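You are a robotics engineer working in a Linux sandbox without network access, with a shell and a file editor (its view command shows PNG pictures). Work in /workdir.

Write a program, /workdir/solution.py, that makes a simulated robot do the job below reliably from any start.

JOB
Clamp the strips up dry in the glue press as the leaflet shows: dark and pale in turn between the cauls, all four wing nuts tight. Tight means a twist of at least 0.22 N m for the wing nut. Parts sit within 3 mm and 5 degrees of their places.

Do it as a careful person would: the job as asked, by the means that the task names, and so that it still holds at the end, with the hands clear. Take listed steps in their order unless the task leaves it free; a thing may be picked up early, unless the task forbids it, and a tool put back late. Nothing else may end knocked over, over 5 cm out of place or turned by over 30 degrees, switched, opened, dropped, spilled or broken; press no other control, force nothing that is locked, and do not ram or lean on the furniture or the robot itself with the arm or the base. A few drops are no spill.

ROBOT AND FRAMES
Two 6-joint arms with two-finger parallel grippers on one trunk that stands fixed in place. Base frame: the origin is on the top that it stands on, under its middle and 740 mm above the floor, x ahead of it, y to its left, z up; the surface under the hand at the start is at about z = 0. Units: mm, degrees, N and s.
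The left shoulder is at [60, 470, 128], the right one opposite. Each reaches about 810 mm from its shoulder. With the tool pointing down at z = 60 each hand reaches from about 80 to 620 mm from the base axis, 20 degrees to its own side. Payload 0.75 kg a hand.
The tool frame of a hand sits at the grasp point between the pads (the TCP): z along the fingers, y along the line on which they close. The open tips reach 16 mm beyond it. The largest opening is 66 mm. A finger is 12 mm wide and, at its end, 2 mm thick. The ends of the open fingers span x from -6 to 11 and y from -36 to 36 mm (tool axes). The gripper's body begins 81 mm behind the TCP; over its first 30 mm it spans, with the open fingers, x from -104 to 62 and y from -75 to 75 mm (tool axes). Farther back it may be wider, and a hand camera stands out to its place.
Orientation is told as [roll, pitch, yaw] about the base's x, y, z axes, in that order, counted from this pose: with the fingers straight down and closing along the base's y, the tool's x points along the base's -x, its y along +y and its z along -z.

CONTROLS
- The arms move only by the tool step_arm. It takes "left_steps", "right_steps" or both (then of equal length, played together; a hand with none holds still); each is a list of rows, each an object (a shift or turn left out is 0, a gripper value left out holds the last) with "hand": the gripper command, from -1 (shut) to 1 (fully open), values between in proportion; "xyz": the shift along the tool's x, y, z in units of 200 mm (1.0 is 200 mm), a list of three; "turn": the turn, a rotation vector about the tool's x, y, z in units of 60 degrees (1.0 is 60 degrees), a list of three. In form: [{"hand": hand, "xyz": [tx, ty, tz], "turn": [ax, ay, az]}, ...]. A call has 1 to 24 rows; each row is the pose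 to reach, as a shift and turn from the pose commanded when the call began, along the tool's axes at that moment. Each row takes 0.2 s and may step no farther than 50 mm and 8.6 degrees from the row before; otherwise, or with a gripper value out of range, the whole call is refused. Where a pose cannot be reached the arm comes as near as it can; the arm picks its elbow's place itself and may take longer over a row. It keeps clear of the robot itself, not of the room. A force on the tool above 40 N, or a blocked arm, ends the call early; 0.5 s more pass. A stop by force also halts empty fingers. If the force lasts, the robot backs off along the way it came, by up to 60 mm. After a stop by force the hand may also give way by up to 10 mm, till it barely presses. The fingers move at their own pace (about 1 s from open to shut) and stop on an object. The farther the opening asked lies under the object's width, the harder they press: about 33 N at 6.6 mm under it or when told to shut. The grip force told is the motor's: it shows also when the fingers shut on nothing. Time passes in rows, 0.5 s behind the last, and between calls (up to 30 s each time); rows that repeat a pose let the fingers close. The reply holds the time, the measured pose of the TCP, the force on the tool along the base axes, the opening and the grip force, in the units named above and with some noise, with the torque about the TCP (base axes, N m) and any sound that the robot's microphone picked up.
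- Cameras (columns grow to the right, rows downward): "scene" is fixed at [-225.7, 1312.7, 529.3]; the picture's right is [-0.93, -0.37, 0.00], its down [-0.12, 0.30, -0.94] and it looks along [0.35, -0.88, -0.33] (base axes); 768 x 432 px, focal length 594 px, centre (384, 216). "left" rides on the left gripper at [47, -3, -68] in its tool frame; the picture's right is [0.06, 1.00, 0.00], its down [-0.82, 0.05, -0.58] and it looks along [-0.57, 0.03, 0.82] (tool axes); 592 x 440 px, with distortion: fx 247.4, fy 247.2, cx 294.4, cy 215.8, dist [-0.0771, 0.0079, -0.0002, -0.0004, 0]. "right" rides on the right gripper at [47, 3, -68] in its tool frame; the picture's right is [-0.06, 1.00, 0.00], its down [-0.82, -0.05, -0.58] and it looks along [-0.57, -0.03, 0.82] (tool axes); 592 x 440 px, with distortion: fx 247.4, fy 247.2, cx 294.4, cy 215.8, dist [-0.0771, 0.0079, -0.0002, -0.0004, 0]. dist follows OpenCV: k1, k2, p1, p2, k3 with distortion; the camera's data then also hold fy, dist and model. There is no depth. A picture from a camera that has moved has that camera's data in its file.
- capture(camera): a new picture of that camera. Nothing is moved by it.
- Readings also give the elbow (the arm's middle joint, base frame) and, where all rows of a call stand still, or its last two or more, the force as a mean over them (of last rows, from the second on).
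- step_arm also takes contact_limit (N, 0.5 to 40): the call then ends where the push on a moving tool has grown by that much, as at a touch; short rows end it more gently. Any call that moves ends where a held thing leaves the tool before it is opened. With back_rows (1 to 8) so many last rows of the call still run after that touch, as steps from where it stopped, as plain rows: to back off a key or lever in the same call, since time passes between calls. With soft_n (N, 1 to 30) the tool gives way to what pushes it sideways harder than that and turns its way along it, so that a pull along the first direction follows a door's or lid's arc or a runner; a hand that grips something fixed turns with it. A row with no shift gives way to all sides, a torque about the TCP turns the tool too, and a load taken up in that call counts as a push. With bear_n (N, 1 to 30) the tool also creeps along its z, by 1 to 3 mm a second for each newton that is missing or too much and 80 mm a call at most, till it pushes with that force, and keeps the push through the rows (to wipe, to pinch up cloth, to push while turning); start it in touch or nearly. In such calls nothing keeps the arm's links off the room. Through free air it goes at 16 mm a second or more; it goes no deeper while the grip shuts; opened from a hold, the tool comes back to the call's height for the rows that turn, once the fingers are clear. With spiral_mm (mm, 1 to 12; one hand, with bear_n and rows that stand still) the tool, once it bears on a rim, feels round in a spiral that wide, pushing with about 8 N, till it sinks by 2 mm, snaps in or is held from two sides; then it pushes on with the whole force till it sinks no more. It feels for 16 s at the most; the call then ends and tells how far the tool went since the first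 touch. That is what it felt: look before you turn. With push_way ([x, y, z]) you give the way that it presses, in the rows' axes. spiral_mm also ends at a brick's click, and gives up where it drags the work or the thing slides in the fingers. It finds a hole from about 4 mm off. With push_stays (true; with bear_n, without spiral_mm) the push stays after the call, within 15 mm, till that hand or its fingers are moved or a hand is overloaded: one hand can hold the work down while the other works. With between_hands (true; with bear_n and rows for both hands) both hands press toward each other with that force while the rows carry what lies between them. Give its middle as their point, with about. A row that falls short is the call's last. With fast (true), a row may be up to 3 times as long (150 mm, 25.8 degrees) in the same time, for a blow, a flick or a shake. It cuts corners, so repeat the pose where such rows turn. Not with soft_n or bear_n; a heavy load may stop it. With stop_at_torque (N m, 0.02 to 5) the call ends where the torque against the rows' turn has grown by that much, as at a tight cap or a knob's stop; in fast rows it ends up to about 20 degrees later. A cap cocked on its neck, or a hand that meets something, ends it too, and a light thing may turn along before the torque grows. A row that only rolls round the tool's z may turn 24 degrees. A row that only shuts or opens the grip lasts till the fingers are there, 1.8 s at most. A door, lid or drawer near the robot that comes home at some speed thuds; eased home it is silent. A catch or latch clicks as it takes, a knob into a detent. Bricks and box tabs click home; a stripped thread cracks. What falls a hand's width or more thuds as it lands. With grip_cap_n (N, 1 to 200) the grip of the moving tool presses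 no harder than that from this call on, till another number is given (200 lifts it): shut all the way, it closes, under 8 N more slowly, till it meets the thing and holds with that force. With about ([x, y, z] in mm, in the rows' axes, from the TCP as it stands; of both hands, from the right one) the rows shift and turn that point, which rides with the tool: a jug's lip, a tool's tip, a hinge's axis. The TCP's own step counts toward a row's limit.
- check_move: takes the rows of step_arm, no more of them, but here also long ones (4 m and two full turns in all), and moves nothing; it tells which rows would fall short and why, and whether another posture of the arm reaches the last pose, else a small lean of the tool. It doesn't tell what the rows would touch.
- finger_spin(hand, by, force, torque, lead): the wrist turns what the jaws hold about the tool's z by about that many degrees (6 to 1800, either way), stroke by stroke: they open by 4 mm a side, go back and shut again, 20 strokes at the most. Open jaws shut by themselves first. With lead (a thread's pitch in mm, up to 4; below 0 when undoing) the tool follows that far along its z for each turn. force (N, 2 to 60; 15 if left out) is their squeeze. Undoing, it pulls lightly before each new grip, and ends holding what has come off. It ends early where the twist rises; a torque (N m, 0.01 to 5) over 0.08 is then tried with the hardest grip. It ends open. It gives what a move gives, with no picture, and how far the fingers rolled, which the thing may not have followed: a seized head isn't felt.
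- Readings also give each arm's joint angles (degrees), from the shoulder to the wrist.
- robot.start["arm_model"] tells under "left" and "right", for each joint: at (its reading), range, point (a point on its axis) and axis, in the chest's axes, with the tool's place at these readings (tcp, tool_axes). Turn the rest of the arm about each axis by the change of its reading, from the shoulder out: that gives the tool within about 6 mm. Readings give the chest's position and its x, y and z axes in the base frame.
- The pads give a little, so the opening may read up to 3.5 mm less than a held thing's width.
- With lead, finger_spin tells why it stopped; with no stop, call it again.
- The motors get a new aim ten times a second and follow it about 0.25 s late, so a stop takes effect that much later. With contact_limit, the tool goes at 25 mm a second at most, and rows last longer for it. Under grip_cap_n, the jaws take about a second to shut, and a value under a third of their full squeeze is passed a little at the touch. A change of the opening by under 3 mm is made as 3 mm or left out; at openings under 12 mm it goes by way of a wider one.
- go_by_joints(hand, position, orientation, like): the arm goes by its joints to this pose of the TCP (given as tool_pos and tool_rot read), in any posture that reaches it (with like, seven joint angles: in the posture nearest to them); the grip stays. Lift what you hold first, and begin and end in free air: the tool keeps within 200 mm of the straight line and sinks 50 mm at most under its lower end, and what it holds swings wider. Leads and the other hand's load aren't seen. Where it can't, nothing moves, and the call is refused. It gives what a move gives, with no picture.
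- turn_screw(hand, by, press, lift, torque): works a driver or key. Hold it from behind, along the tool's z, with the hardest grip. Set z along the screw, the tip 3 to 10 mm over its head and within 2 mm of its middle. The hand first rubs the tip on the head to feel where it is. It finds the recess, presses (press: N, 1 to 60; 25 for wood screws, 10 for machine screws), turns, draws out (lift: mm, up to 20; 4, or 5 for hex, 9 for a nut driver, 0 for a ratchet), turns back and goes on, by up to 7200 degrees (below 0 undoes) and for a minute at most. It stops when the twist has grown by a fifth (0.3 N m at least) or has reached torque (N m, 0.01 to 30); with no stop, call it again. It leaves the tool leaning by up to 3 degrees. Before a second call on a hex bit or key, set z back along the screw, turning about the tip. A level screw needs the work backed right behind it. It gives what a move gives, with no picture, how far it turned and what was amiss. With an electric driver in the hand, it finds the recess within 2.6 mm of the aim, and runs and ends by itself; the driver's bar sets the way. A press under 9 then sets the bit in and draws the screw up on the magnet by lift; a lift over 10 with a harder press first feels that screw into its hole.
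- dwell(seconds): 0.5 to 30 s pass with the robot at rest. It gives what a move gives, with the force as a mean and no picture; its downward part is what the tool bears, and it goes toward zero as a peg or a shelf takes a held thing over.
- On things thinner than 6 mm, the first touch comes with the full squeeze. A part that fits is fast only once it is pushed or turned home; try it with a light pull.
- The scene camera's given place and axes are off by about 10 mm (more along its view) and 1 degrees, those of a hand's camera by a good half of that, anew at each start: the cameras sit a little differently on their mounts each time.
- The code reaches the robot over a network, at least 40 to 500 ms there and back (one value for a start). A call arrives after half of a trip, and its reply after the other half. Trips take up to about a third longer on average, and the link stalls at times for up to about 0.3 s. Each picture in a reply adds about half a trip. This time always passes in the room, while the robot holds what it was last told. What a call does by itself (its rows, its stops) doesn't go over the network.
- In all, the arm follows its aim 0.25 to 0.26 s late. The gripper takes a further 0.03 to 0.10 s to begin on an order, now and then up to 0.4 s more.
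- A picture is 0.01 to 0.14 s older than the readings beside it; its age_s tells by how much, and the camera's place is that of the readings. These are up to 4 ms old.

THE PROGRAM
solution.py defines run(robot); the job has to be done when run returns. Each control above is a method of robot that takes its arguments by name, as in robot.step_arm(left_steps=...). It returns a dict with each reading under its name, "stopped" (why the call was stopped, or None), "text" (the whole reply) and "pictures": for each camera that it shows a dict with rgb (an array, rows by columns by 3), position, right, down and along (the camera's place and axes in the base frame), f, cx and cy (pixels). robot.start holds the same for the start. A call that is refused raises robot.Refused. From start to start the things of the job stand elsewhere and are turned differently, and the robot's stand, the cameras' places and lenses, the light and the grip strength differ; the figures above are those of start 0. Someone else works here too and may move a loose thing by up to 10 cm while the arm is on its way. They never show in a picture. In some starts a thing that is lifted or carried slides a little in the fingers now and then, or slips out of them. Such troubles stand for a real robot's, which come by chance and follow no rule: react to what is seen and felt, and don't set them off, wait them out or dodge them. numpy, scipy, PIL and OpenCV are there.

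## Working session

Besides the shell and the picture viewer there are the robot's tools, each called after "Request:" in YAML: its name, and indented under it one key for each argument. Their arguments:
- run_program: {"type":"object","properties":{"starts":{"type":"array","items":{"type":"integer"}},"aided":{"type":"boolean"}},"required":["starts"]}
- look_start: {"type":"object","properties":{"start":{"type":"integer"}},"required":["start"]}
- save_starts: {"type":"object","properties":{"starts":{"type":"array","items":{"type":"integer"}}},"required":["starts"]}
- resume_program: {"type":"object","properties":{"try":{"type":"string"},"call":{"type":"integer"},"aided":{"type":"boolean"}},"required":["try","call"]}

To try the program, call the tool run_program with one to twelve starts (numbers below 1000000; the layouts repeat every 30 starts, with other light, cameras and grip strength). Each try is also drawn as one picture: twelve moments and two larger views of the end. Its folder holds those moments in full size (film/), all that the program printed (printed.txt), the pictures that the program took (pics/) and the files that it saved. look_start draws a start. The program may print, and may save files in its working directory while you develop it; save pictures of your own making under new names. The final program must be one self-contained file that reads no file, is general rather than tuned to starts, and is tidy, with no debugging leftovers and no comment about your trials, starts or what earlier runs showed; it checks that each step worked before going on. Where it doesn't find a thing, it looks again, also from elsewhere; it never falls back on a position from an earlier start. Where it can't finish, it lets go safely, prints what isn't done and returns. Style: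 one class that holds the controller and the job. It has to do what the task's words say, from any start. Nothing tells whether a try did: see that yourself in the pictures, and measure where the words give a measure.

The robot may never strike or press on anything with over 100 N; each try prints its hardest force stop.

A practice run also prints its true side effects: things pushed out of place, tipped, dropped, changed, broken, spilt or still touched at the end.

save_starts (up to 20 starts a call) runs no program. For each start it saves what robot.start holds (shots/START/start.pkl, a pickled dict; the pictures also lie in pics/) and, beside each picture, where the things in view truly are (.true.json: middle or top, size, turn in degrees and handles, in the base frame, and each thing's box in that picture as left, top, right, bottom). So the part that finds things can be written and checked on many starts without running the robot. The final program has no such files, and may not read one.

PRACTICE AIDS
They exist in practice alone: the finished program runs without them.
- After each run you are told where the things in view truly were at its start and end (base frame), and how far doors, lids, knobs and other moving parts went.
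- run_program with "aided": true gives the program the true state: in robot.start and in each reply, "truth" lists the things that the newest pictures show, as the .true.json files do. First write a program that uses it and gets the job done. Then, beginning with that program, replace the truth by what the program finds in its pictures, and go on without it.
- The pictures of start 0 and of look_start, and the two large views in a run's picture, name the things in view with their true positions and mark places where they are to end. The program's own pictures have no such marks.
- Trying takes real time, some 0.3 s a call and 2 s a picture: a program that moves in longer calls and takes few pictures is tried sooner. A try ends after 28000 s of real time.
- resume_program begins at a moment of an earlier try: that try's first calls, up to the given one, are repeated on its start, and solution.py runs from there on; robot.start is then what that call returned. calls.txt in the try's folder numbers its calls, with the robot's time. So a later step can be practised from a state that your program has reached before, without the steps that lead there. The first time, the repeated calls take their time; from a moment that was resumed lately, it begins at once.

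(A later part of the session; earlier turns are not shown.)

```bash
cd /workdir; cat src/p8_handle.py
```

```text
    # ------------------------------------------------------------ handling

    def rest(self, thing, pose, shift=3.0, turn=3.0):
        """Expect a thing to rest at about this pose."""
        thing.holder, thing.lost = None, False
        if thing.shape is PIN and lean(pose) < 45:
            pose = pose if pose[2, 2] > 0 else pose @ turned(x=180)
            self.assume(thing, pose, (0.4, 0.4, 1, turn, turn, 0), (0, 0, -40))
        else:
            spread = (shift, shift, 0.3, 0.5, 0.5, 0 if thing.shape is WASHER else turn)
            self.assume(thing, pose, spread, thing.shape.centre)
        if thing.shape is NUT and lean(pose) > 45:
            # A nut on its side rolls on its hub till a wing touches.
            roll = 15 * np.r_[9 * RAD * np.cross(pose[:3, 2], UP), pose[:3, 2]]
            self.cov[thing.slot, thing.slot] += np.outer(roll, roll)

    def free_around(self, cloud, shape, pose):
        """Clearance of a thing on the table from a cloud and the side walls."""
        return min(gap_to(cloud, [(pose, shape)], 45), self.wall_gap(apply(pose, shape.corners)))

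    def table_goals(self, shape, attitudes, spare=0):
        """Goals for a part on the barest spot of each arm's side; attitudes are (pose, yaws, cost)."""
        cloud, goals = self.obstacles(), []
        for arm in self.arms:
            spots = [(350 + x, arm.side * (400 + y), 0) for x in range(-120, 121, 30) for y in range(-210, 121, 30)]
            spot = max(spots, key=lambda spot: self.free_around(cloud, shape, frame(spot))
                       - math.hypot(spot[0] - 350, abs(spot[1]) - 400) / 30)
            goals += [make_goal(shifted(pose, spot), 35, spare, cost, False)
                      for attitude, yaws, cost in attitudes for pose in resting(shape, attitude, yaws)]
        return goals

    def detour(self, thing, moves, ways):
        """The easiest of the first few moves (grips, goals) after which a thing can go on by its ways, or None."""
        start, options = thing.pose, []
        for plan in filter(None, (self.plan(thing, *move) for move in moves)):
            thing.pose = plan.goal.pose
            then = self.plan(thing, *ways(thing))
            thing.pose = start
            if then and (then.gap > 3 or thing.shape in SMALL_PARTS):
                options.append((plan.cost + then.cost, plan))
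            if len(options) == 5:
                break
        return min(options, key=lambda option: option[0])[1] if options else None

    def stopover(self, thing, ways):
        """Plan to take a thing to a bare spot near the press first, for a better grip or for the other arm."""
        def moves():
            for y, x, side in itertools.product(range(170, 400, 45), (300, 245, 355, 190, 410, 465), (1, -1)):
                poses = [shifted(pose, (x, self.press.pose[1, 3] + side * y, 0)) for pose in rests]
                goals = [make_goal(pose, 35, final=False) for pose in poses
                         if self.free_around(cloud, thing.shape, pose) > 25]
                if goals:
                    yield ways(thing)[0], goals

        cloud, rests = self.obstacles(but=thing), resting(thing.shape, thing.pose, range(0, 360, 30))
        lift = self.plan(thing, *just_lifting(ways(thing)[0])(thing))
        return self.detour(thing, moves(), ways) if lift and lift.gap > 2.5 else None

    def make_room(self, thing, grips):
        """Slide a part, with the fingertips on its top, to where a grip can take it; tell whether there is a way."""
        shape, start, moves = thing.shape, thing.pose, []
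        cloud = self.obstacles(but=thing)
        cloud = cloud[cloud[:, 2] > self.level(start[:3, 3]) + 1.5]
        least = min(self.free_around(cloud, shape, start), 8) - 1
        for way in (turned(z=heading(start[:, 2 * (shape is PIN)]) + angle)[:3, 0] for angle in range(0, 360, 20)):
            touches = touch_grips(shape, start, way)
            tipping = (3 * (way @ start[:3, 1]) * shape.thickness / shape.width) ** 2 if shape in PLANK_COUNTS else 0
            for distance in range(20, 81, 12):
                pose = shifted(start, distance * way)
                gap = self.free_around(cloud, shape, pose)
                if gap < least or self.level(pose[:3, 3]) != self.level(start[:3, 3]):
                    break
                moves.append((touches, [make_goal(pose, 30, cost=distance / 10 - gap / 3 + tipping)]))
        plan = self.detour(thing, sorted(moves, key=lambda move: move[1][0].cost), just_lifting(grips))
        if plan and self.approach(plan):
            self.slide(plan)
        return bool(plan)

    def slide(self, plan):
        """Drag a part along; the soft arm trails its command by about 13 mm meanwhile."""
        arm, thing = plan.arm, plan.thing
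        tool, shift = shifted(thing.pose @ plan.grip, 4 * UP), plan.goal.pose[:3, 3] - thing.pose[:3, 3]
        self.glide(arm, tool, 8)
        path = self.straight(arm, tool, self.within_reach(arm, shifted(tool, shift + 13 * unit(shift))), 6.5)
        commands = [arm.command] * 6 + [arm.command + q - arm.q for q in path + path[-1:]]
        self.send(arm, commands, bear_n=7, push_way=(-tool[2, :3]).tolist())
        arm.adrift = True
        self.rise(arm, HOVER)
        self.rest(thing, plan.goal.pose, 4 + 0.2 * size(shift), 6)
        if not self.measure(self.look(arm), thing, FAIR):
            self.find_again(thing)

    def rise(self, arm, height):
        self.glide(arm, self.within_reach(arm, shifted(self.tool(arm), height * UP)), 12)

    def approach(self, plan):
        """Bring the open hand over a thing; tell whether the thing is still as planned."""
        thing, expected = plan.thing, plan.thing.pose
        self.travel(plan.arm, shifted(expected @ plan.grip, HOVER * UP), plan.opening)
        self.rest(thing, expected)
        if not self.measure(self.look(plan.arm), thing, thing.least):
            plan.arm.tried.append(plan.arm.q)
            self.find_again(thing)
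            # If it has not moved, it is just hard to see from above.
            thing.least = thing.least - 0.12 if size(thing.pose[:3, 3] - expected[:3, 3]) < 3 else SEEN
            return False
        return size(thing.pose[:3, 3] - expected[:3, 3]) < 5 and size(turn_between(expected, thing.pose)) < 6

    def choose(self, name, point, ways):
        """Plan for the thing of a name that is nearest to a point and can be taken; None after making room for one."""
        things = sorted((thing for thing in self.named(name) if not thing.placed),
                        key=lambda thing: size(thing.pose[:3, 3] - point) + 10 * lean(thing.pose))
        # A plank that has fallen onto something has to be cleared away first, and each batten has its own side.
        fallen = [thing for thing in things if name in PLANKS and raised(thing.shape, thing.pose)]
        things, tight = fallen[:1] or things[:1 if name == "cross batten" else None], None
        for thing in things:
            plan = self.plan(thing, *ways(thing))
            if plan and (plan.gap > 2.5 or name not in PLANKS):
                return plan
            tight = tight or plan
        for thing in () if fallen else things:
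            plan = self.stopover(thing, ways)
            if plan or name in PLANKS and self.make_room(thing, plank_grips(thing.shape)):
                return plan
        for thing in things:
            attitudes = [(thing.shape.rests[0], range(0, 360, 30), 0), (thing.pose, range(0, 360, 30), 1)]
            tight = tight or self.plan(thing, spare_grips(thing.shape), self.table_goals(thing.shape, attitudes, 12))
        if tight or any(thing.shape in (PIN, WASHER) and self.make_room(thing, spare_grips(thing.shape))
                        for thing in things):
            return tight
        for thing in things:
            thing.lost = True
        raise Trouble(f"there is no way to take a {name}")

    def fetch(self, name, point, ways):
        """Pick up a thing of a name for its place at a point; ways(thing) gives the grips and the goals."""
        for _ in range(10):
            plan = self.choose(name, point, ways)
            if plan and self.approach(plan):
                self.pick(plan)
                if plan.goal.final:
                    return plan
                self.put_down(plan)
        raise Trouble(f"the hand did not get a {name}")

    @staticmethod
    def pick_pose(plan):
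        """The planned tool pose, shifted and turned about the vertical as its thing has been since."""
        planned, now = plan.origin @ plan.grip, plan.thing.pose @ plan.grip
        twist = np.r_[apply(now, PINCH) - apply(planned, PINCH), 0, 0, turn_between(planned, now)[2]]
        return twisted(planned, twist, apply(planned, PINCH))

    def pick(self, plan):
        arm, thing = plan.arm, plan.thing
        arm.tried += [self.joints_for(arm, pose @ plan.grip) for pose in (plan.origin, plan.goal.pose)]
        self.glide(arm, shifted(self.pick_pose(plan), 20 * UP), width=plan.opening)
        if not self.measure(self.look(arm), thing, thing.least):
            thing.lost, thing.least = True, thing.least - 0.06
            raise Trouble(f"the {thing.name} is not where it was")
        tool = self.pick_pose(plan)
        self.settle(arm, shifted(tool, 16 * UP), 1.2, tries=2)
        self.glide(arm, shifted(tool, 3 * UP), 8)
        self.glide(arm, tool, 8)
        self.settle(arm, tool, 0.8, tries=3)
        if thing.shape is WASHER and thing.pose[2, 3] - self.level(tool[:3, 3]) < 4:
            # A washer that lies flat is only caught with the fingertips right down.
            self.glide(arm, shifted(tool, -2 * UP), 4, free=False)
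        self.set_fingers(arm, 0)
        if not -4.5 < arm.width - plan.width < 2.5:
            self.set_fingers(arm, plan.opening)
            thing.lost = True
            raise Trouble(f"the fingers missed the {thing.name}")
        plan.origin, pose = thing.pose, inverse(self.tool(arm)) @ thing.pose
        thing.holder, thing.plan = arm, plan
        self.assume(thing, pose, (0.8, 1, 0.8, 1.5, 1.5, 1.5), apply(inverse(pose), PINCH))
        self.rise(arm, 35)
        self.check_hold(thing)

    def check_hold(self, thing):
        """Feel that a thing is still in the fingers, and see how it sits there unless it is hidden."""
        if thing.holder.width < thing.plan.width - 6:
            raise Trouble(f"the {thing.name} has slipped out of the fingers")
        view = self.look(thing.holder)
        if (len(self.marks(view, thing, self.where(thing), np.zeros(3)).points) > 25
                and not self.measure(view, thing, FAINT, SLIPS)):
            raise Trouble(f"the {thing.name} is not seen in the fingers")

    def present(self, thing, pose, tolerance):
        """Bring a held thing exactly to a pose in free air."""
        tool = pose @ inverse(thing.pose)
        self.glide(thing.holder, tool, 10)
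        self.settle(thing.holder, tool, tolerance, apply(thing.pose, thing.shape.keys))

    def lower(self, thing, pose, speed=6):
        self.glide(thing.holder, pose @ inverse(thing.pose), speed, free=False)

    def let_go(self, plan, pose, rise=25):
        self.set_fingers(plan.arm, plan.opening)
        self.rest(plan.thing, pose)
        self.rise(plan.arm, rise)

    def put_down(self, plan):
        """Set a held thing down on the table or the rack, and see how it has come to rest."""
        arm, thing, pose = plan.arm, plan.thing, plan.goal.pose
        tool, level = pose @ plan.grip, self.level(pose[:3, 3])
        self.travel(arm, shifted(tool, plan.goal.rise * UP))
        self.measure(self.look(arm), thing, FAINT, SLIPS)
        lowest = apply(tool @ thing.pose, thing.shape.corners)[:, 2].min()
        tool = shifted(tool, (max(level - lowest, -1.5) + plan.fall) * UP)
        self.glide(arm, shifted(tool, 8 * UP), 10)
        self.settle(arm, shifted(tool, 8 * UP), 1.5, tries=2)
        self.glide(arm, shifted(tool, -0.5 * UP), 5, free=False)
        self.set_fingers(arm, plan.opening)
        self.rest(thing, pose)
        if thing.shape is NUT and lean(pose) < 45:
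            self.rest(thing, frame((*pose[:2, 3], level), (0, 0, heading(pose[:, 0]))), 4, 8)
        self.glide(arm, self.tool(arm) @ frame((0, 0, -22)), 6)
        self.rise(arm, 20)
        if not self.measure(self.look(arm), thing, FAIR):
            self.find_again(thing)

    def lay_aside(self, thing):
        """Empty the hand: a plank goes back to where it lay, or else onto the bare table like the small parts."""
        plan, cloud = thing.plan, self.obstacles()
        goals = [make_goal(plan.origin, HOVER, cost=-5, final=False)] * (thing.name in PLANKS)
        goals += self.table_goals(thing.shape, [(plan.origin, range(0, 360, 15), 0)])
        options = []
        for goal, (grip, cost) in itertools.product(goals, ((inverse(thing.pose), 0), (plan.grip, 20))):
            low, high = goal.pose @ grip, shifted(goal.pose @ grip, goal.rise * UP)
            cost += goal.cost + self.strain(plan.arm, low) + self.strain(plan.arm, high)
            if cost < math.inf:
                gap = min(self.room(cloud, low, plan.opening), self.room(cloud, high, plan.opening, thing))
                options.append((cost + 10 * max(0, 1 - gap), goal, grip))
        if not options:
            raise NoWay(f"there is no place for the {thing.name}")
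        (_, plan.goal, plan.grip), plan.fall = min(options, key=lambda option: option[0]), 0
        self.put_down(plan)

    def poke(self, thing, entry, enough):
        """Lower a held thing gently from just above its entry pose; tell whether it sinks far enough."""
        self.present(thing, shifted(entry, 3 * UP), 0.8)
        for push in np.arange(5, enough + 12, 3.3):
            self.lower(thing, shifted(entry, -push * UP), 4)
            self.check_hold(thing)
            sunk = apply(entry, thing.shape.keys) - apply(self.where(thing), thing.shape.keys)
            # A pin that has met the rim swings in the fingers.
            swung = thing.shape is PIN and lean(self.where(thing)) > 2
            depth, centred = sunk[:, 2].min(), size(sunk[:, :2].mean(0)) < 3 and not swung
            if depth > enough:
                return centred
            if push > 8 and (depth < push / 5 or not centred):
                break
        return False

    def thread(self, thing, entries, enough=3.3):
        """Start a held thing onto its posts or into its hole, and return the shift with which it went in.

        entries() are its poses as it just meets them.  A long plank shows only its far end, at a glancing
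        angle that makes it seem too far off, so it is aimed ahead, and by another amount if it catches.
        """
        arm, tool = thing.holder, thing.plan.goal.pose @ thing.plan.grip
        for ahead in (1.2, 1.2, 3.0, -0.6, 1.2, 4.0):
            shift = -ahead * unit(tool[:3, 0] * (1, 1, 0)) if thing.name in LAYERS else np.zeros(3)
            self.travel(arm, self.within_reach(arm, shifted(entries()[0], shift + 20 * UP) @ inverse(thing.pose)))
            self.check_hold(thing)
            self.present(thing, shifted(entries()[0], shift + 7 * UP), 1.5)
            self.check_hold(thing)
            if all(self.poke(thing, shifted(entry, shift), enough) for entry in entries()):
                return shift
            self.rise(arm, 20)
            if thing.name in LAYERS:
                with contextlib.suppress(NoWay):
                    self.inspect()
        raise Trouble(f"the {thing.name} does not go in")
```

```bash
cd /workdir; cat dev/t1.py; grep -v -e identify -e settle runs/072_start143/log.txt | grep -n -e "see rack" -e Trying -e drop -e find_again | cut -c1-170 | head -90
```

```text
exec(open('ld.py').read())
def ls(run,name):
    st=Up(open(f'/workdir/runs/{run}/{name}.pkl','rb')).load();s=GluePress.__new__(GluePress);vars(s).update(st)
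    for t in s.things: vars(t).setdefault('least',SEEN)
    return s
if __name__=='__main__':
  for run,name,nm in (('062_start45','state_17_797','washer'),('062_start47','state_02_202','guide pin')):
    s=ls(run,name)
    for t in s.things: t.lost=False
    t=[x for x in s.named(nm) if not x.placed][0];print(t.pose[:3,3],lean(t.pose), s.level(t.pose[:3,3]))
    if nm=='washer':
        goals=[make_goal(s.press.pose@frame((42,-64,129.5))@sp,35) for sp in yawed(180,15)];ways=lambda t:(washer_grips(),goals)
    else:
        goals=[make_goal(s.press.pose@frame((0,-88,57.5))@turned(x=e)@turned(z=sp),44) for e in (0,180) for sp in range(0,360,15)];ways=lambda t:(pin_grips(),goals)
    s.approach=lambda p:True
    def slide(p): print('slide',p.goal.pose[:3,3]-p.thing.pose[:3,3],'open',p.opening,'gap',p.gap,lean(p.thing.pose@p.grip)); p.thing.pose=p.goal.pose
    s.slide=slide
    for k in range(3):
        t0=time.time()
        try: p=s.choose(nm,t.pose[:3,3],ways)
        except Trouble as e: print(e,time.time()-t0);break
        print('plan',p and (p.cost,p.gap,p.opening,p.goal.final,(t.pose@p.grip)[:3,3],heading((t.pose@p.grip)[:,1]),lean(t.pose@p.grip)),time.time()-t0)
        if p:break
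16:Trying again, as the left arm fell short (out of reach).
18:   [86] find_again guide pin [240.77  88.93  87.66]
91:Trying again, as the left arm fell short (out of reach).
93:   [216] find_again dark strip [319.01 126.39 162.49]
146:Trying again, as the right arm fell short (out of reach).
148:   [322] find_again pale strip [ 327.9  -291.82  152.67]
166:   [363] see rack: NO 0.36 n82 twist [-0.01 -0.02  0.09  0.   -0.01 -0.01]
168:   [365] see rack: NO 0.36 n79 twist [-0.01 -0.04 -0.03  0.    0.   -0.01]
220:   [464] find_again wing nut [475.87 121.12  18.22]
224:   [478] find_again washer [426.51 123.93  27.82]
230:   [549] see rack: NO 0.17 n139 twist [-0.24 -0.01  0.37 -0.02 -0.02  0.02]
236:   [562] see rack: NO 0.31 n70 twist [-0.01  0.14  0.06  0.    0.02  0.03]
241:   [564] see rack: NO 0.34 n158 twist [-0.1   0.21 -0.32 -0.    0.09  0.05]
243:   [566] see rack: NO 0.41 n137 twist [-0.35  0.   -0.74 -0.06  0.09  0.09]
246:   [574] see rack: NO 0.35 n137 twist [ 0.21  0.37 -0.26 -0.01  0.12  0.01]
252:   [587] see rack: NO 0.40 n67 twist [-0.18  0.02 -0.56 -0.04  0.09  0.03]
257:   [591] see rack: NO 0.09 n169 twist [-0.01  0.01 -0.03 -0.    0.01  0.01]
259:   [593] see rack: NO 0.09 n183 twist [ 0.35 -0.16  0.32 -0.   -0.05  0.02]
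262:   [602] see rack: NO 0.10 n142 twist [ 0.47 -0.02  0.38 -0.01 -0.06  0.02]
265:Trying again, as the right arm fell short (out of reach).
267:   [609] find_again washer [207.3  -61.51 220.88]
268:   [611] see rack: NO 0.39 n91 twist [-0.05 -0.02 -0.18 -0.02  0.04  0.01]
269:   [613] see rack: NO 0.38 n97 twist [-0.17 -0.08 -0.66 -0.02  0.04 -0.01]
270:   [615] see rack: NO 0.39 n106 twist [-0.11  0.07 -0.42 -0.02  0.03  0.03]
271:   [617] see rack: NO 0.41 n91 twist [ 0.08 -0.07  0.13 -0.02 -0.03  0.  ]
288:   [647] see rack: NO 0.22 n122 twist [-0.76 -0.86 -0.8  -0.03  0.03 -0.08]
290:   [647] find_again washer [398.58 108.88  12.29]
291:   [649] see rack: NO 0.20 n224 twist [ 0.06 -0.05  0.05 -0.02 -0.01  0.06]
292:   [651] see rack: NO 0.24 n214 twist [-0.09  0.03 -0.24  0.01  0.02  0.03]
293:   [653] see rack: NO 0.20 n180 twist [-0.    0.04  0.05 -0.01  0.    0.02]
294:   [655] see rack: NO 0.21 n120 twist [ 0.22 -0.25  0.1  -0.05 -0.02 -0.03]
295:   [657] see rack: NO 0.24 n155 twist [-0.39 -0.26  0.1  -0.04  0.07  0.04]
296:   [659] see rack: NO 0.11 n139 twist [-0.29 -0.39  0.39 -0.07  0.04  0.02]
297:   [661] see rack: NO 0.22 n160 twist [-0.43  0.1   0.08  0.01  0.04  0.01]
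298:   [663] see rack: NO 0.26 n86 twist [ 0.    0.   -0.02 -0.    0.    0.02]
299:   [665] see rack: NO 0.35 n170 twist [ 0.    0.05  0.03 -0.03  0.    0.02]
300:   [667] see rack: NO 0.31 n173 twist [ 0.13  0.05  0.48  0.02 -0.06  0.01]
301:   [669] see rack: NO 0.25 n218 twist [-0.01  0.04 -0.01  0.    0.    0.01]
302:   [671] see rack: NO 0.29 n213 twist [-0.15  0.   -0.27 -0.03  0.03  0.05]
303:   [673] see rack: NO 0.16 n154 twist [-0.05 -0.01 -0.23 -0.    0.01  0.04]
304:   [676] see rack: NO 0.38 n113 twist [-0.6  -0.33 -0.06 -0.05  0.02  0.1 ]
305:   [678] see rack: NO 0.38 n132 twist [ 0.08 -0.14  0.17 -0.1  -0.02  0.05]
306:   [680] see rack: NO 0.27 n216 twist [ 0.13 -0.18  0.51 -0.07 -0.06  0.  ]
307:   [682] see rack: NO 0.31 n229 twist [ 0.02  0.02 -0.   -0.04  0.01  0.05]
308:   [684] see rack: NO 0.20 n149 twist [-0.26  0.25 -0.04  0.04  0.02  0.05]
309:   [697] see rack: NO 0.39 n122 twist [ 0.09  0.16 -0.05  0.    0.02  0.05]
310:   [701] see rack: NO 0.44 n83 twist [-1.66 -0.37 -0.9   0.02  0.14 -0.07]
311:   [703] see rack: ok 0.46 n117 twist [ 0.26 -0.23  1.6  -0.06 -0.15 -0.01]
312:   [705] see rack: NO 0.36 n192 twist [-0.02 -0.03 -0.09 -0.01  0.01  0.03]
313:   [713] see rack: NO 0.33 n76 twist [ 0.41 -0.11  0.46  0.01 -0.06  0.02]
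314:   [721] see rack: NO 0.39 n188 twist [ 0.03 -0.05  0.01 -0.03 -0.    0.03]
315:   [729] see rack: NO 0.23 n114 twist [-0.15  0.06 -0.25  0.01  0.03  0.02]
316:   [735] see rack: NO 0.31 n107 twist [-0.04  0.02 -0.17 -0.03  0.02  0.03]
317:   [737] see rack: NO 0.26 n177 twist [-0.04  0.06 -0.12 -0.01  0.02  0.04]
318:   [751] see rack: NO 0.26 n118 twist [ 0.09  0.02  0.32 -0.02 -0.03  0.03]
319:   [753] see rack: NO 0.36 n183 twist [ 0.21  0.08  0.4  -0.03 -0.05  0.07]
320:Trying again, as a washer is lost.
322:   [755] find_again washer [398.58 108.88  12.29]
323:   [758] see rack: NO 0.20 n222 twist [ 0.27 -0.04  0.12 -0.02 -0.03  0.05]
324:   [760] see rack: NO 0.25 n216 twist [-0.08  0.04 -0.3   0.03  0.03  0.02]
325:   [762] see rack: NO 0.21 n183 twist [ 0.02  0.02  0.04 -0.01  0.01  0.01]
326:   [764] see rack: NO 0.21 n122 twist [ 0.19 -0.25  0.08 -0.05 -0.02 -0.02]
327:   [766] see rack: NO 0.23 n156 twist [-0.37 -0.19  0.05 -0.03  0.06  0.05]
328:   [768] see rack: NO 0.27 n186 twist [0.22 0.43 0.04 0.03 0.01 0.08]
329:   [770] see rack: NO 0.29 n171 twist [-0.22  0.27 -0.27  0.04  0.04  0.07]
330:   [772] see rack: NO 0.14 n138 twist [-0.55 -0.64  0.41 -0.09  0.06  0.01]
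331:   [774] see rack: NO 0.20 n159 twist [ 0.19  0.33 -0.17  0.03 -0.01  0.03]
332:   [776] see rack: NO 0.27 n85 twist [-0.01  0.01 -0.07  0.    0.01  0.02]
333:   [778] see rack: NO 0.34 n169 twist [-0.04  0.04 -0.11 -0.02  0.02  0.02]
334:   [780] see rack: NO 0.29 n172 twist [ 0.07  0.08  0.26  0.   -0.03  0.02]
335:   [782] see rack: NO 0.23 n217 twist [-0.05 -0.   -0.11 -0.02  0.01  0.02]
336:   [784] see rack: NO 0.28 n212 twist [-0.17 -0.01 -0.3  -0.04  0.03  0.06]
337:   [786] see rack: NO 0.17 n156 twist [ 0.08  0.06 -0.23  0.01  0.    0.06]
338:   [789] see rack: NO 0.36 n114 twist [-0.84 -0.3  -0.03 -0.05  0.04  0.11]
339:   [791] see rack: NO 0.39 n129 twist [ 0.08 -0.14  0.2  -0.1  -0.02  0.05]
340:   [793] see rack: NO 0.26 n217 twist [ 0.14 -0.24  0.49 -0.09 -0.06  0.  ]
341:   [795] see rack: NO 0.31 n231 twist [ 0.02  0.03  0.01 -0.03  0.01  0.05]
342:   [797] see rack: NO 0.19 n145 twist [-0.33  0.2  -0.09  0.03  0.02  0.04]
343:   [800] see rack: NO 0.10 n107 twist [-0.41  0.06 -0.16  0.02  0.02 -0.  ]
344:   [802] see rack: NO 0.25 n126 twist [-0.79  0.81  0.1   0.08  0.04 -0.  ]
345:   [805] see rack: NO 0.24 n141 twist [ 0.59  0.18 -0.04  0.05 -0.06 -0.  ]
346:   [807] see rack: NO 0.16 n136 twist [-0.22  1.07 -0.54  0.09  0.01  0.05]
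347:   [815] see rack: NO 0.39 n122 twist [ 0.09  0.16 -0.06  0.01  0.02  0.05]
348:   [819] see rack: ok 0.45 n84 twist [-1.63 -0.28 -1.    0.03  0.15 -0.06]
350:   [821] see rack: ok 0.46 n115 twist [ 0.29 -0.29  1.68 -0.06 -0.16 -0.02]
351:   [823] see rack: NO 0.36 n193 twist [-0.02 -0.06 -0.12 -0.02  0.01  0.03]
352:   [831] see rack: NO 0.34 n80 twist [ 0.45 -0.1   0.49  0.01 -0.06  0.02]
353:   [839] see rack: NO 0.40 n188 twist [ 0.02 -0.08 -0.07 -0.04  0.    0.03]
354:   [847] see rack: NO 0.25 n113 twist [-0.15  0.05 -0.25  0.01  0.03  0.02]
355:   [853] see rack: NO 0.31 n107 twist [-0.04  0.03 -0.17 -0.03  0.02  0.03]
```

```bash
cd /workdir; sed -n 1,400p runs/072_start143/log.txt | grep -v -e identify -e settle | sed -n 135,232p | cut -c1-190; ls runs/072_start143/ov | head -400 | tr '\n' ' '
```

```text
   [303] see guide pin: ok 0.82 n21 twist [ 0.35  0.17  0.03 -0.26  0.76 -0.04]
   [303] see guide pin: ok 0.75 n20 twist [ 0.29  0.2  -0.04 -0.29  0.49  0.02]
   [303] see dark strip: ok 0.70 n259 twist [ 0.07  0.01  0.01 -0.02 -1.44  0.  ]
   [303] seated dark strip [ 0.8  -0.42 85.14] lean 2.2
== stage 10 persist ['stack', 'pale strip', 90.0] call 303 wall 881 cpu 173
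   [303] plan pale strip: right cost 3.3 gap 4.8 fall 4.0 open 55 | at [ 254. -481.   17.] lean 20 q6 -40 str 243 -> at [239.  -8. 107.] lean 20 q6 150 str 466 (0.2s)
   [307] see pale strip: ok 0.86 n262 twist [-0.38  1.52 -0.43  0.05 -0.02  0.1 ]
   [309] see pale strip: ok 0.86 n291 twist [ 0.21  0.22  0.2   0.1  -0.02  0.  ]
   [313] grip 42.8 force 32.7
   [315] see pale strip held: ok 0.85*/0.85/0.85 n304 twist [-0.82  0.21  0.2   0.12 -0.02  0.06]
>> DROP 316 pale strip at [ 325. -325.  138.] from [ 250. -486.    5.]
Trying again, as the right arm fell short (out of reach).
   [319] recover
   [322] find_again pale strip [ 327.9  -291.82  152.67]
found pale strip 328 moved [   9.79  -21.76 -147.48] lean 0 placed False
   [328] plan pale strip: right cost 0.8 gap 4.8 fall 4.0 open 55 | at [ 341. -312.   17.] lean 0 q6 8 str 339 -> at [239.   4. 107.] lean 0 q6 -21 str 540 (0.4s)
   [331] see pale strip: ok 0.87 n219 twist [ 0.13 -0.07 -0.41  0.08 -0.1  -0.04]
   [333] see pale strip: ok 0.87 n236 twist [0.28 0.19 0.17 0.04 0.05 0.01]
   [338] grip 42.8 force 33.2
   [340] see pale strip held: ok 0.86*/0.86/0.86 n239 twist [-0.05 -0.41  0.09  0.17  0.09 -0.  ]
   [342] see pale strip held: ok 0.86*/0.86/0.86 n237 twist [-0.03  0.07 -0.07 -0.02  0.   -0.01]
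   [345] see pale strip held: ok 0.85*/0.85/0.85 n239 twist [-0.02  0.06 -0.04 -0.01  0.   -0.  ]
   [354] see pale strip held: ok 0.85*/0.85/0.85 n239 twist [-0.    0.05 -0.03 -0.01  0.   -0.01]
   [354] poke True off [-0.62  0.65 -5.68] lean 0.2
   [359] see pale strip: ok 0.85 n278 twist [ 1.11 -1.49 -0.06 -0.02 -0.05  0.12]
   [359] see guide pin: ok 0.79 n16 twist [ 0.32  0.12  0.03 -0.18  0.49 -0.03]
   [359] see guide pin: ok 0.69 n17 twist [-0.09  0.1  -0.03 -0.14 -0.09 -0.01]
   [359] see pale strip: ok 0.84 n282 twist [ 0.01  0.02 -0.03 -0.02 -0.07  0.  ]
   [359] seated pale strip [ 1.11 -0.31 94.93] lean 0.1
== stage 11 persist ['stack', 'green caul', 100.0] call 359 wall 1263 cpu 257
   [359] plan green caul: left cost 3.8 gap 4.6 fall 0.0 open 55 | at [213. 179.  19.] lean 15 q6 85 str 320 -> at [239.  17. 119.] lean 15 q6 -29 str 476 (0.8s)
   [363] see rack: NO 0.36 n82 twist [-0.01 -0.02  0.09  0.   -0.01 -0.01]
   [363] see green caul: ok 0.87 n199 twist [-0.39  0.91 -0.31 -0.03 -0.04  0.06]
   [365] see rack: NO 0.36 n79 twist [-0.01 -0.04 -0.03  0.    0.   -0.01]
   [365] see green caul: ok 0.87 n211 twist [ 0.28  0.06  0.    0.02 -0.05 -0.02]
   [369] grip 43.0 force 33.7
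   [371] see green caul held: ok 0.83*/0.83/0.83 n208 twist [ 0.03  0.39 -0.07 -0.18 -0.01 -0.14]
   [374] see green caul held: ok 0.81*/0.81/0.81 n207 twist [-0.08 -0.24 -0.03  0.12 -0.06 -0.05]
   [376] see green caul held: ok 0.81*/0.81/0.81 n208 twist [-0.04 -0.13 -0.03  0.02 -0.08 -0.01]
   [380] see green caul held: ok 0.82*/0.81/0.81 n209 twist [-0.03 -0.06 -0.02  0.01 -0.04 -0.01]
   [380] poke True off [ 0.65 -0.17 -4.14] lean 0.3
   [385] see green caul: ok 0.84 n296 twist [ 1.94  2.34  0.03 -0.19 -0.28  0.21]
   [385] see guide pin: NO 0.00 n0 twist [0. 0. 0. 0. 0. 0.]
   [385] see guide pin: NO 0.00 n0 twist [0. 0. 0. 0. 0. 0.]
   [385] see green caul: ok 0.84 n296 twist [ 0.02  0.14 -0.   -0.13 -0.32 -0.02]
   [385] seated green caul [  1.96   1.28 106.  ] lean 0.7
   [385] plan green caul: left cost 1.7 gap 4.3 fall 0.0 open 55 | at [241.  -3. 116.] lean 0 q6 -23 str 541 -> at [239.  -4. 116.] lean 0 q6 -23 str 541 (0.8s)
   [388] see green caul: ok 0.85 n233 twist [ 0.23 -1.12 -0.58 -0.15  0.06 -0.01]
   [390] see green caul: ok 0.85 n241 twist [ 0.07 -0.3  -0.05 -0.02 -0.04 -0.  ]
   [394] grip 43.0 force 32.3
   [396] see green caul held: ok 0.81*/0.81/0.82 n242 twist [-0.19 -0.33 -0.43  0.21  0.12 -0.1 ]
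   [398] see green caul held: ok 0.81*/0.81/0.82 n241 twist [-0.02 -0.09 -0.01  0.02  0.01  0.01]
   [400] see green caul held: ok 0.82*/0.82/0.83 n240 twist [ 0.01 -0.02 -0.03 -0.01 -0.03  0.  ]
   [405] see green caul held: ok 0.81*/0.82/0.81 n240 twist [ 0.01 -0.06 -0.01  0.01 -0.01  0.01]
   [405] poke True off [ 0.57  0.75 -3.76] lean 0.1
   [410] see green caul: ok 0.83 n290 twist [ 1.37  2.58 -0.06 -0.09 -0.1   0.35]
   [410] see guide pin: NO 0.00 n0 twist [0. 0. 0. 0. 0. 0.]
   [410] see guide pin: NO 0.00 n0 twist [0. 0. 0. 0. 0. 0.]
   [410] see green caul: ok 0.83 n290 twist [ 0.01  0.11 -0.03 -0.1  -0.13 -0.02]
   [410] seated green caul [  1.38   1.47 105.9 ] lean 0.3
== stage 12 persist ['lay_batten', 64] call 410 wall 1359 cpu 269
   [410] plan cross batten: left cost 13.3 gap 2.7 fall 0 open 39 | at [349.  -6.  18.] lean 5 q6 -21 str 548 -> at [282.  64. 130.] lean 5 q6 62 str 497 (4.0s)
   [413] see cross batten: ok 0.87 n147 twist [-1.24  0.46 -0.1   0.01  0.04  0.81]
   [415] see cross batten: ok 0.86 n163 twist [ 0.06  0.12 -0.01 -0.08 -0.01  0.04]
   [420] grip 26.9 force 32.8
   [422] see cross batten held: ok 0.84*/0.84/0.84 n172 twist [ 0.73 -0.27  0.08 -0.02  0.36  0.21]
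   [425] see cross batten held: ok 0.83*/0.83/0.83 n173 twist [-0.11  0.04  0.01  0.03 -0.13  0.01]
   [428] see cross batten held: ok 0.83*/0.84/0.84 n172 twist [-0.03  0.03  0.01  0.13 -0.08 -0.  ]
   [434] see cross batten held: ok 0.82*/0.82/0.82 n171 twist [-0.03  0.01 -0.    0.   -0.02 -0.  ]
   [434] poke True off [-0.   -0.28 -4.03] lean 0.3
   [439] see cross batten: ok 0.79 n193 twist [-0.24 -1.05 -0.62  1.09 -0.18  0.33]
   [439] seated cross batten [ -0.24  62.98 119.4 ] lean 1.1
== stage 13 persist ['lay_batten', -64] call 439 wall 1411 cpu 278
   [439] plan cross batten: right cost 9.6 gap 4.8 fall 4 open 39 | at [ 532. -297.   17.] lean 0 q6 -75 str 515 -> at [243. -64. 129.] lean 0 q6 65 str 491 (19.0s)
   [443] see cross batten: ok 0.86 n217 twist [-0.66  0.37 -0.37  0.26 -0.11 -0.02]
   [445] see cross batten: ok 0.84 n242 twist [ 0.   -0.06 -0.    0.05 -0.08 -0.01]
   [449] grip 26.9 force 32.6
   [451] see cross batten held: ok 0.79*/0.79/0.79 n249 twist [ 1.19 -0.49  0.21  0.13 -0.75  0.02]
   [454] see cross batten held: ok 0.76*/0.78/0.78 n249 twist [ 0.02 -0.08 -0.13  0.1  -0.1  -0.05]
   [456] see cross batten held: ok 0.76*/0.78/0.79 n249 twist [ 0.01 -0.02 -0.06  0.13 -0.05 -0.02]
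   [459] see cross batten held: ok 0.75*/0.78/0.78 n249 twist [ 0.01 -0.02 -0.03  0.06 -0.01 -0.01]
   [459] poke True off [ 0.3  -0.16 -3.97] lean 0.1
   [464] see cross batten: ok 0.79 n201 twist [ 0.21 -0.04 -0.5  -1.09 -0.04 -0.08]
   [464] seated cross batten [  0.21 -64.04 119.5 ] lean 1.1
== stage 14 persist ['find_nuts'] call 464 wall 1517 cpu 301
   [464] find_again wing nut [475.87 121.12  18.22]
== stage 15 persist ['set_washer', (-42, 64)] call 474 wall 1561 cpu 311
   [474] plan washer: left cost 2.4 gap 4.7 fall 0.0 open 38 | at [427. 122.  40.] lean 10 q6 -24 str 485 -> at [199.  64. 142.] lean 10 q6 76 str 470 (5.2s)
   [478] see washer: NO 0.12 n87 twist [ 6.63  2.42 -0.01 -0.02  0.02 -0.01]
   [478] find_again washer [426.51 123.93  27.82]
found washer 538 moved [-27.93 -15.05 -15.54] lean 63 placed False
   [538] plan washer: left cost 3.0 gap 3.5 fall 0.0 open 38 | at [427.  60.  40.] lean 5 q6 -0 str 544 -> at [200.  64. 142.] lean 5 q6 72 str 475 (5.2s)
   [541] see washer: ok 0.83 n86 twist [-0.98 -0.98  0.21 -0.07 -0.11  0.  ]
   [543] see washer: ok 0.82 n103 twist [-0.1   0.03  0.17 -0.09 -0.09 -0.  ]
   [547] grip 27.0 force 32.7
   [549] see rack: NO 0.17 n139 twist [-0.24 -0.01  0.37 -0.02 -0.02  0.02]
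   [549] see washer held: ok 0.50*/0.50/0.50 n120 twist [-1.44 -2.14  0.07 -0.29  0.24 -0.04]
   [551] see washer held: ok 0.65*/0.62/0.61 n120 twist [-0.09 -0.03 -0.01 -0.05 -0.13  0.01]
0004.jpg 0006.jpg 0008.jpg 0010.jpg 0012.jpg 0014.jpg 0016.jpg 0018.jpg 0020.jpg 0023.jpg 0025.jpg 0027.jpg 0029.jpg 0032.jpg 0034.jpg 0037.jpg 0039.jpg 0041.jpg 0043.jpg 0045.jpg 0047.jpg 0049.jpg 0051.jpg 0054.jpg 0056.jpg 0058.jpg 0060.jpg 0063.jpg 0065.jpg 0069.jpg 0071.jpg 0077.jpg 0079.jpg 0088.jpg 0090.jpg 0092.jpg 0094.jpg 0098.jpg 0100.jpg 0106.jpg 0108.jpg 0110.jpg 0113.jpg 0115.jpg 0120.jpg 0123.jpg 0125.jpg 0133.jpg 0136.jpg 0138.jpg 0141.jpg 0146.jpg 0150.jpg 0152.jpg 0159.jpg 0162.jpg 0164.jpg 0167.jpg 0172.jpg 0176.jpg 0178.jpg 0184.jpg 0187.jpg 0189.jpg 0192.jpg 0197.jpg 0201.jpg 0203.jpg 0209.jpg 0218.jpg 0220.jpg 0222.jpg 0226.jpg 0228.jpg 0235.jpg 0237.jpg 0241.jpg 0244.jpg 0249.jpg 0253.jpg 0255.jpg 0261.jpg 0264.jpg 0267.jpg 0270.jpg 0275.jpg 0279.jpg 0281.jpg 0288.jpg 0291.jpg 0294.jpg 0298.jpg 0303.jpg 0307.jpg 0309.jpg 0315.jpg 0324.jpg 0326.jpg 0328.jpg 0331.jpg 0333.jpg 0340.jpg 0342.jpg 0345.jpg 0354.jpg 0359.jpg 0363.jpg 0365.jpg 0371.jpg 0374.jpg 0376.jpg 0380.jpg 0385.jpg 0388.jpg 0390.jpg 0396.jpg 0398.jpg 0400.jpg 0405.jpg 0410.jpg 0413.jpg 0415.jpg 0422.jpg 0425.jpg 0428.jpg 0434.jpg 0439.jpg 0443.jpg 0445.jpg 0451.jpg 0454.jpg 0456.jpg 0459.jpg 0464.jpg 0467.jpg 0469.jpg 0472.jpg 0474.jpg 0478.jpg 0480.jpg 0482.jpg 0485.jpg 0487.jpg 0489.jpg 0491.jpg 0494.jpg 0496.jpg 0498.jpg 0500.jpg 0502.jpg 0504.jpg 0506.jpg 0508.jpg 0510.jpg 0512.jpg 0514.jpg 0516.jpg 0518.jpg 0521.jpg 0523.jpg 0525.jpg 0527.jpg 0529.jpg 0532.jpg 0534.jpg 0536.jpg 0538.jpg 0541.jpg 0543.jpg 0549.jpg 0551.jpg 0553.jpg 0558.jpg 0562.jpg 0564.jpg 0566.jpg 0574.jpg 0576.jpg 0578.jpg 0583.jpg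 0587.jpg 0591.jpg 0593.jpg 0602.jpg 0611.jpg 0613.jpg 0615.jpg 0617.jpg 0619.jpg 0622.jpg 0624.jpg 0631.jpg 0633.jpg 0635.jpg 0638.jpg 0642.jpg 0647.jpg 0649.jpg 0651.jpg 0653.jpg 0655.jpg 0657.jpg 0659.jpg 0661.jpg 0663.jpg 0665.jpg 0667.jpg 0669.jpg 0671.jpg 0673.jpg 0676.jpg 0678.jpg 0680.jpg 0682.jpg 0684.jpg 0687.jpg 0689.jpg 0692.jpg 0695.jpg 0697.jpg 0699.jpg 0701.jpg 0703.jpg 0705.jpg 0708.jpg 0711.jpg 0713.jpg 0715.jpg 0717.jpg 0719.jpg 0721.jpg 0724.jpg 0727.jpg 0729.jpg 0731.jpg 0733.jpg 0735.jpg 0737.jpg 0740.jpg 0743.jpg 0745.jpg 0747.jpg 0749.jpg 0751.jpg 0753.jpg 0758.jpg 0760.jpg 0762.jpg 0764.jpg 0766.jpg 0768.jpg 0770.jpg 0772.jpg 0774.jpg 0776.jpg 0778.jpg 0780.jpg 0782.jpg 0784.jpg 0786.jpg 0789.jpg 0791.jpg 0793.jpg 0795.jpg 0797.jpg 0800.jpg 0802.jpg 0805.jpg 0807.jpg 0810.jpg 0813.jpg 0815.jpg 0817.jpg 0819.jpg 0821.jpg 0823.jpg 0826.jpg 0829.jpg 0831.jpg 0833.jpg 0835.jpg 0837.jpg 0839.jpg 0842.jpg 0845.jpg 0847.jpg 0849.jpg 0851.jpg 0853.jpg 0855.jpg 0858.jpg 0861.jpg 0863.jpg 0865.jpg 0867.jpg 0869.jpg 0871.jpg 0876.jpg 0878.jpg 0880.jpg 0882.jpg 0884.jpg 0886.jpg 0888.jpg 0890.jpg 0892.jpg 0894.jpg 0896.jpg 0898.jpg 0900.jpg 0903.jpg 0905.jpg 0907.jpg 0909.jpg 0911.jpg 0914.jpg 0917.jpg 0919.jpg 0921.jpg 0923.jpg 0925.jpg 0927.jpg 0930.jpg 0933.jpg 0935.jpg 0937.jpg 0939.jpg 0941.jpg 0943.jpg 0946.jpg 0949.jpg 0951.jpg 0953.jpg 0955.jpg 0957.jpg 0959.jpg 0962.jpg 0965.jpg 0967.jpg 0969.jpg 0971.jpg 0973.jpg 0975.jpg 0980.jpg 0982.jpg 0984.jpg 0986.jpg 0988.jpg 0990.jpg 0992.jpg 0994.jpg 0996.jpg 0998.jpg 1000.jpg 1002.jpg 1004.jpg 1007.jpg 1009.jpg 1011.jpg 1013.jpg 1015.jpg 1018.jpg 1020.jpg 1023.jpg 1025.jpg 1028.jpg 1031.jpg 1033.jpg 1035.jpg 1037.jpg 1039.jpg 1041.jpg 1044.jpg 1047.jpg 1049.jpg 1051.jpg 1053.jpg 1055.jpg 1057.jpg 1060.jpg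 1063.jpg 1065.jpg 1067.jpg 1069.jpg 1071.jpg 1073.jpg 1076.jpg 1079.jpg 1081.jpg 1083.jpg 1085.jpg 1087.jpg 1089.jpg 1092.jpg 1094.jpg 1098.jpg 1100.jpg 1102.jpg 1104.jpg 1106.jpg 
```

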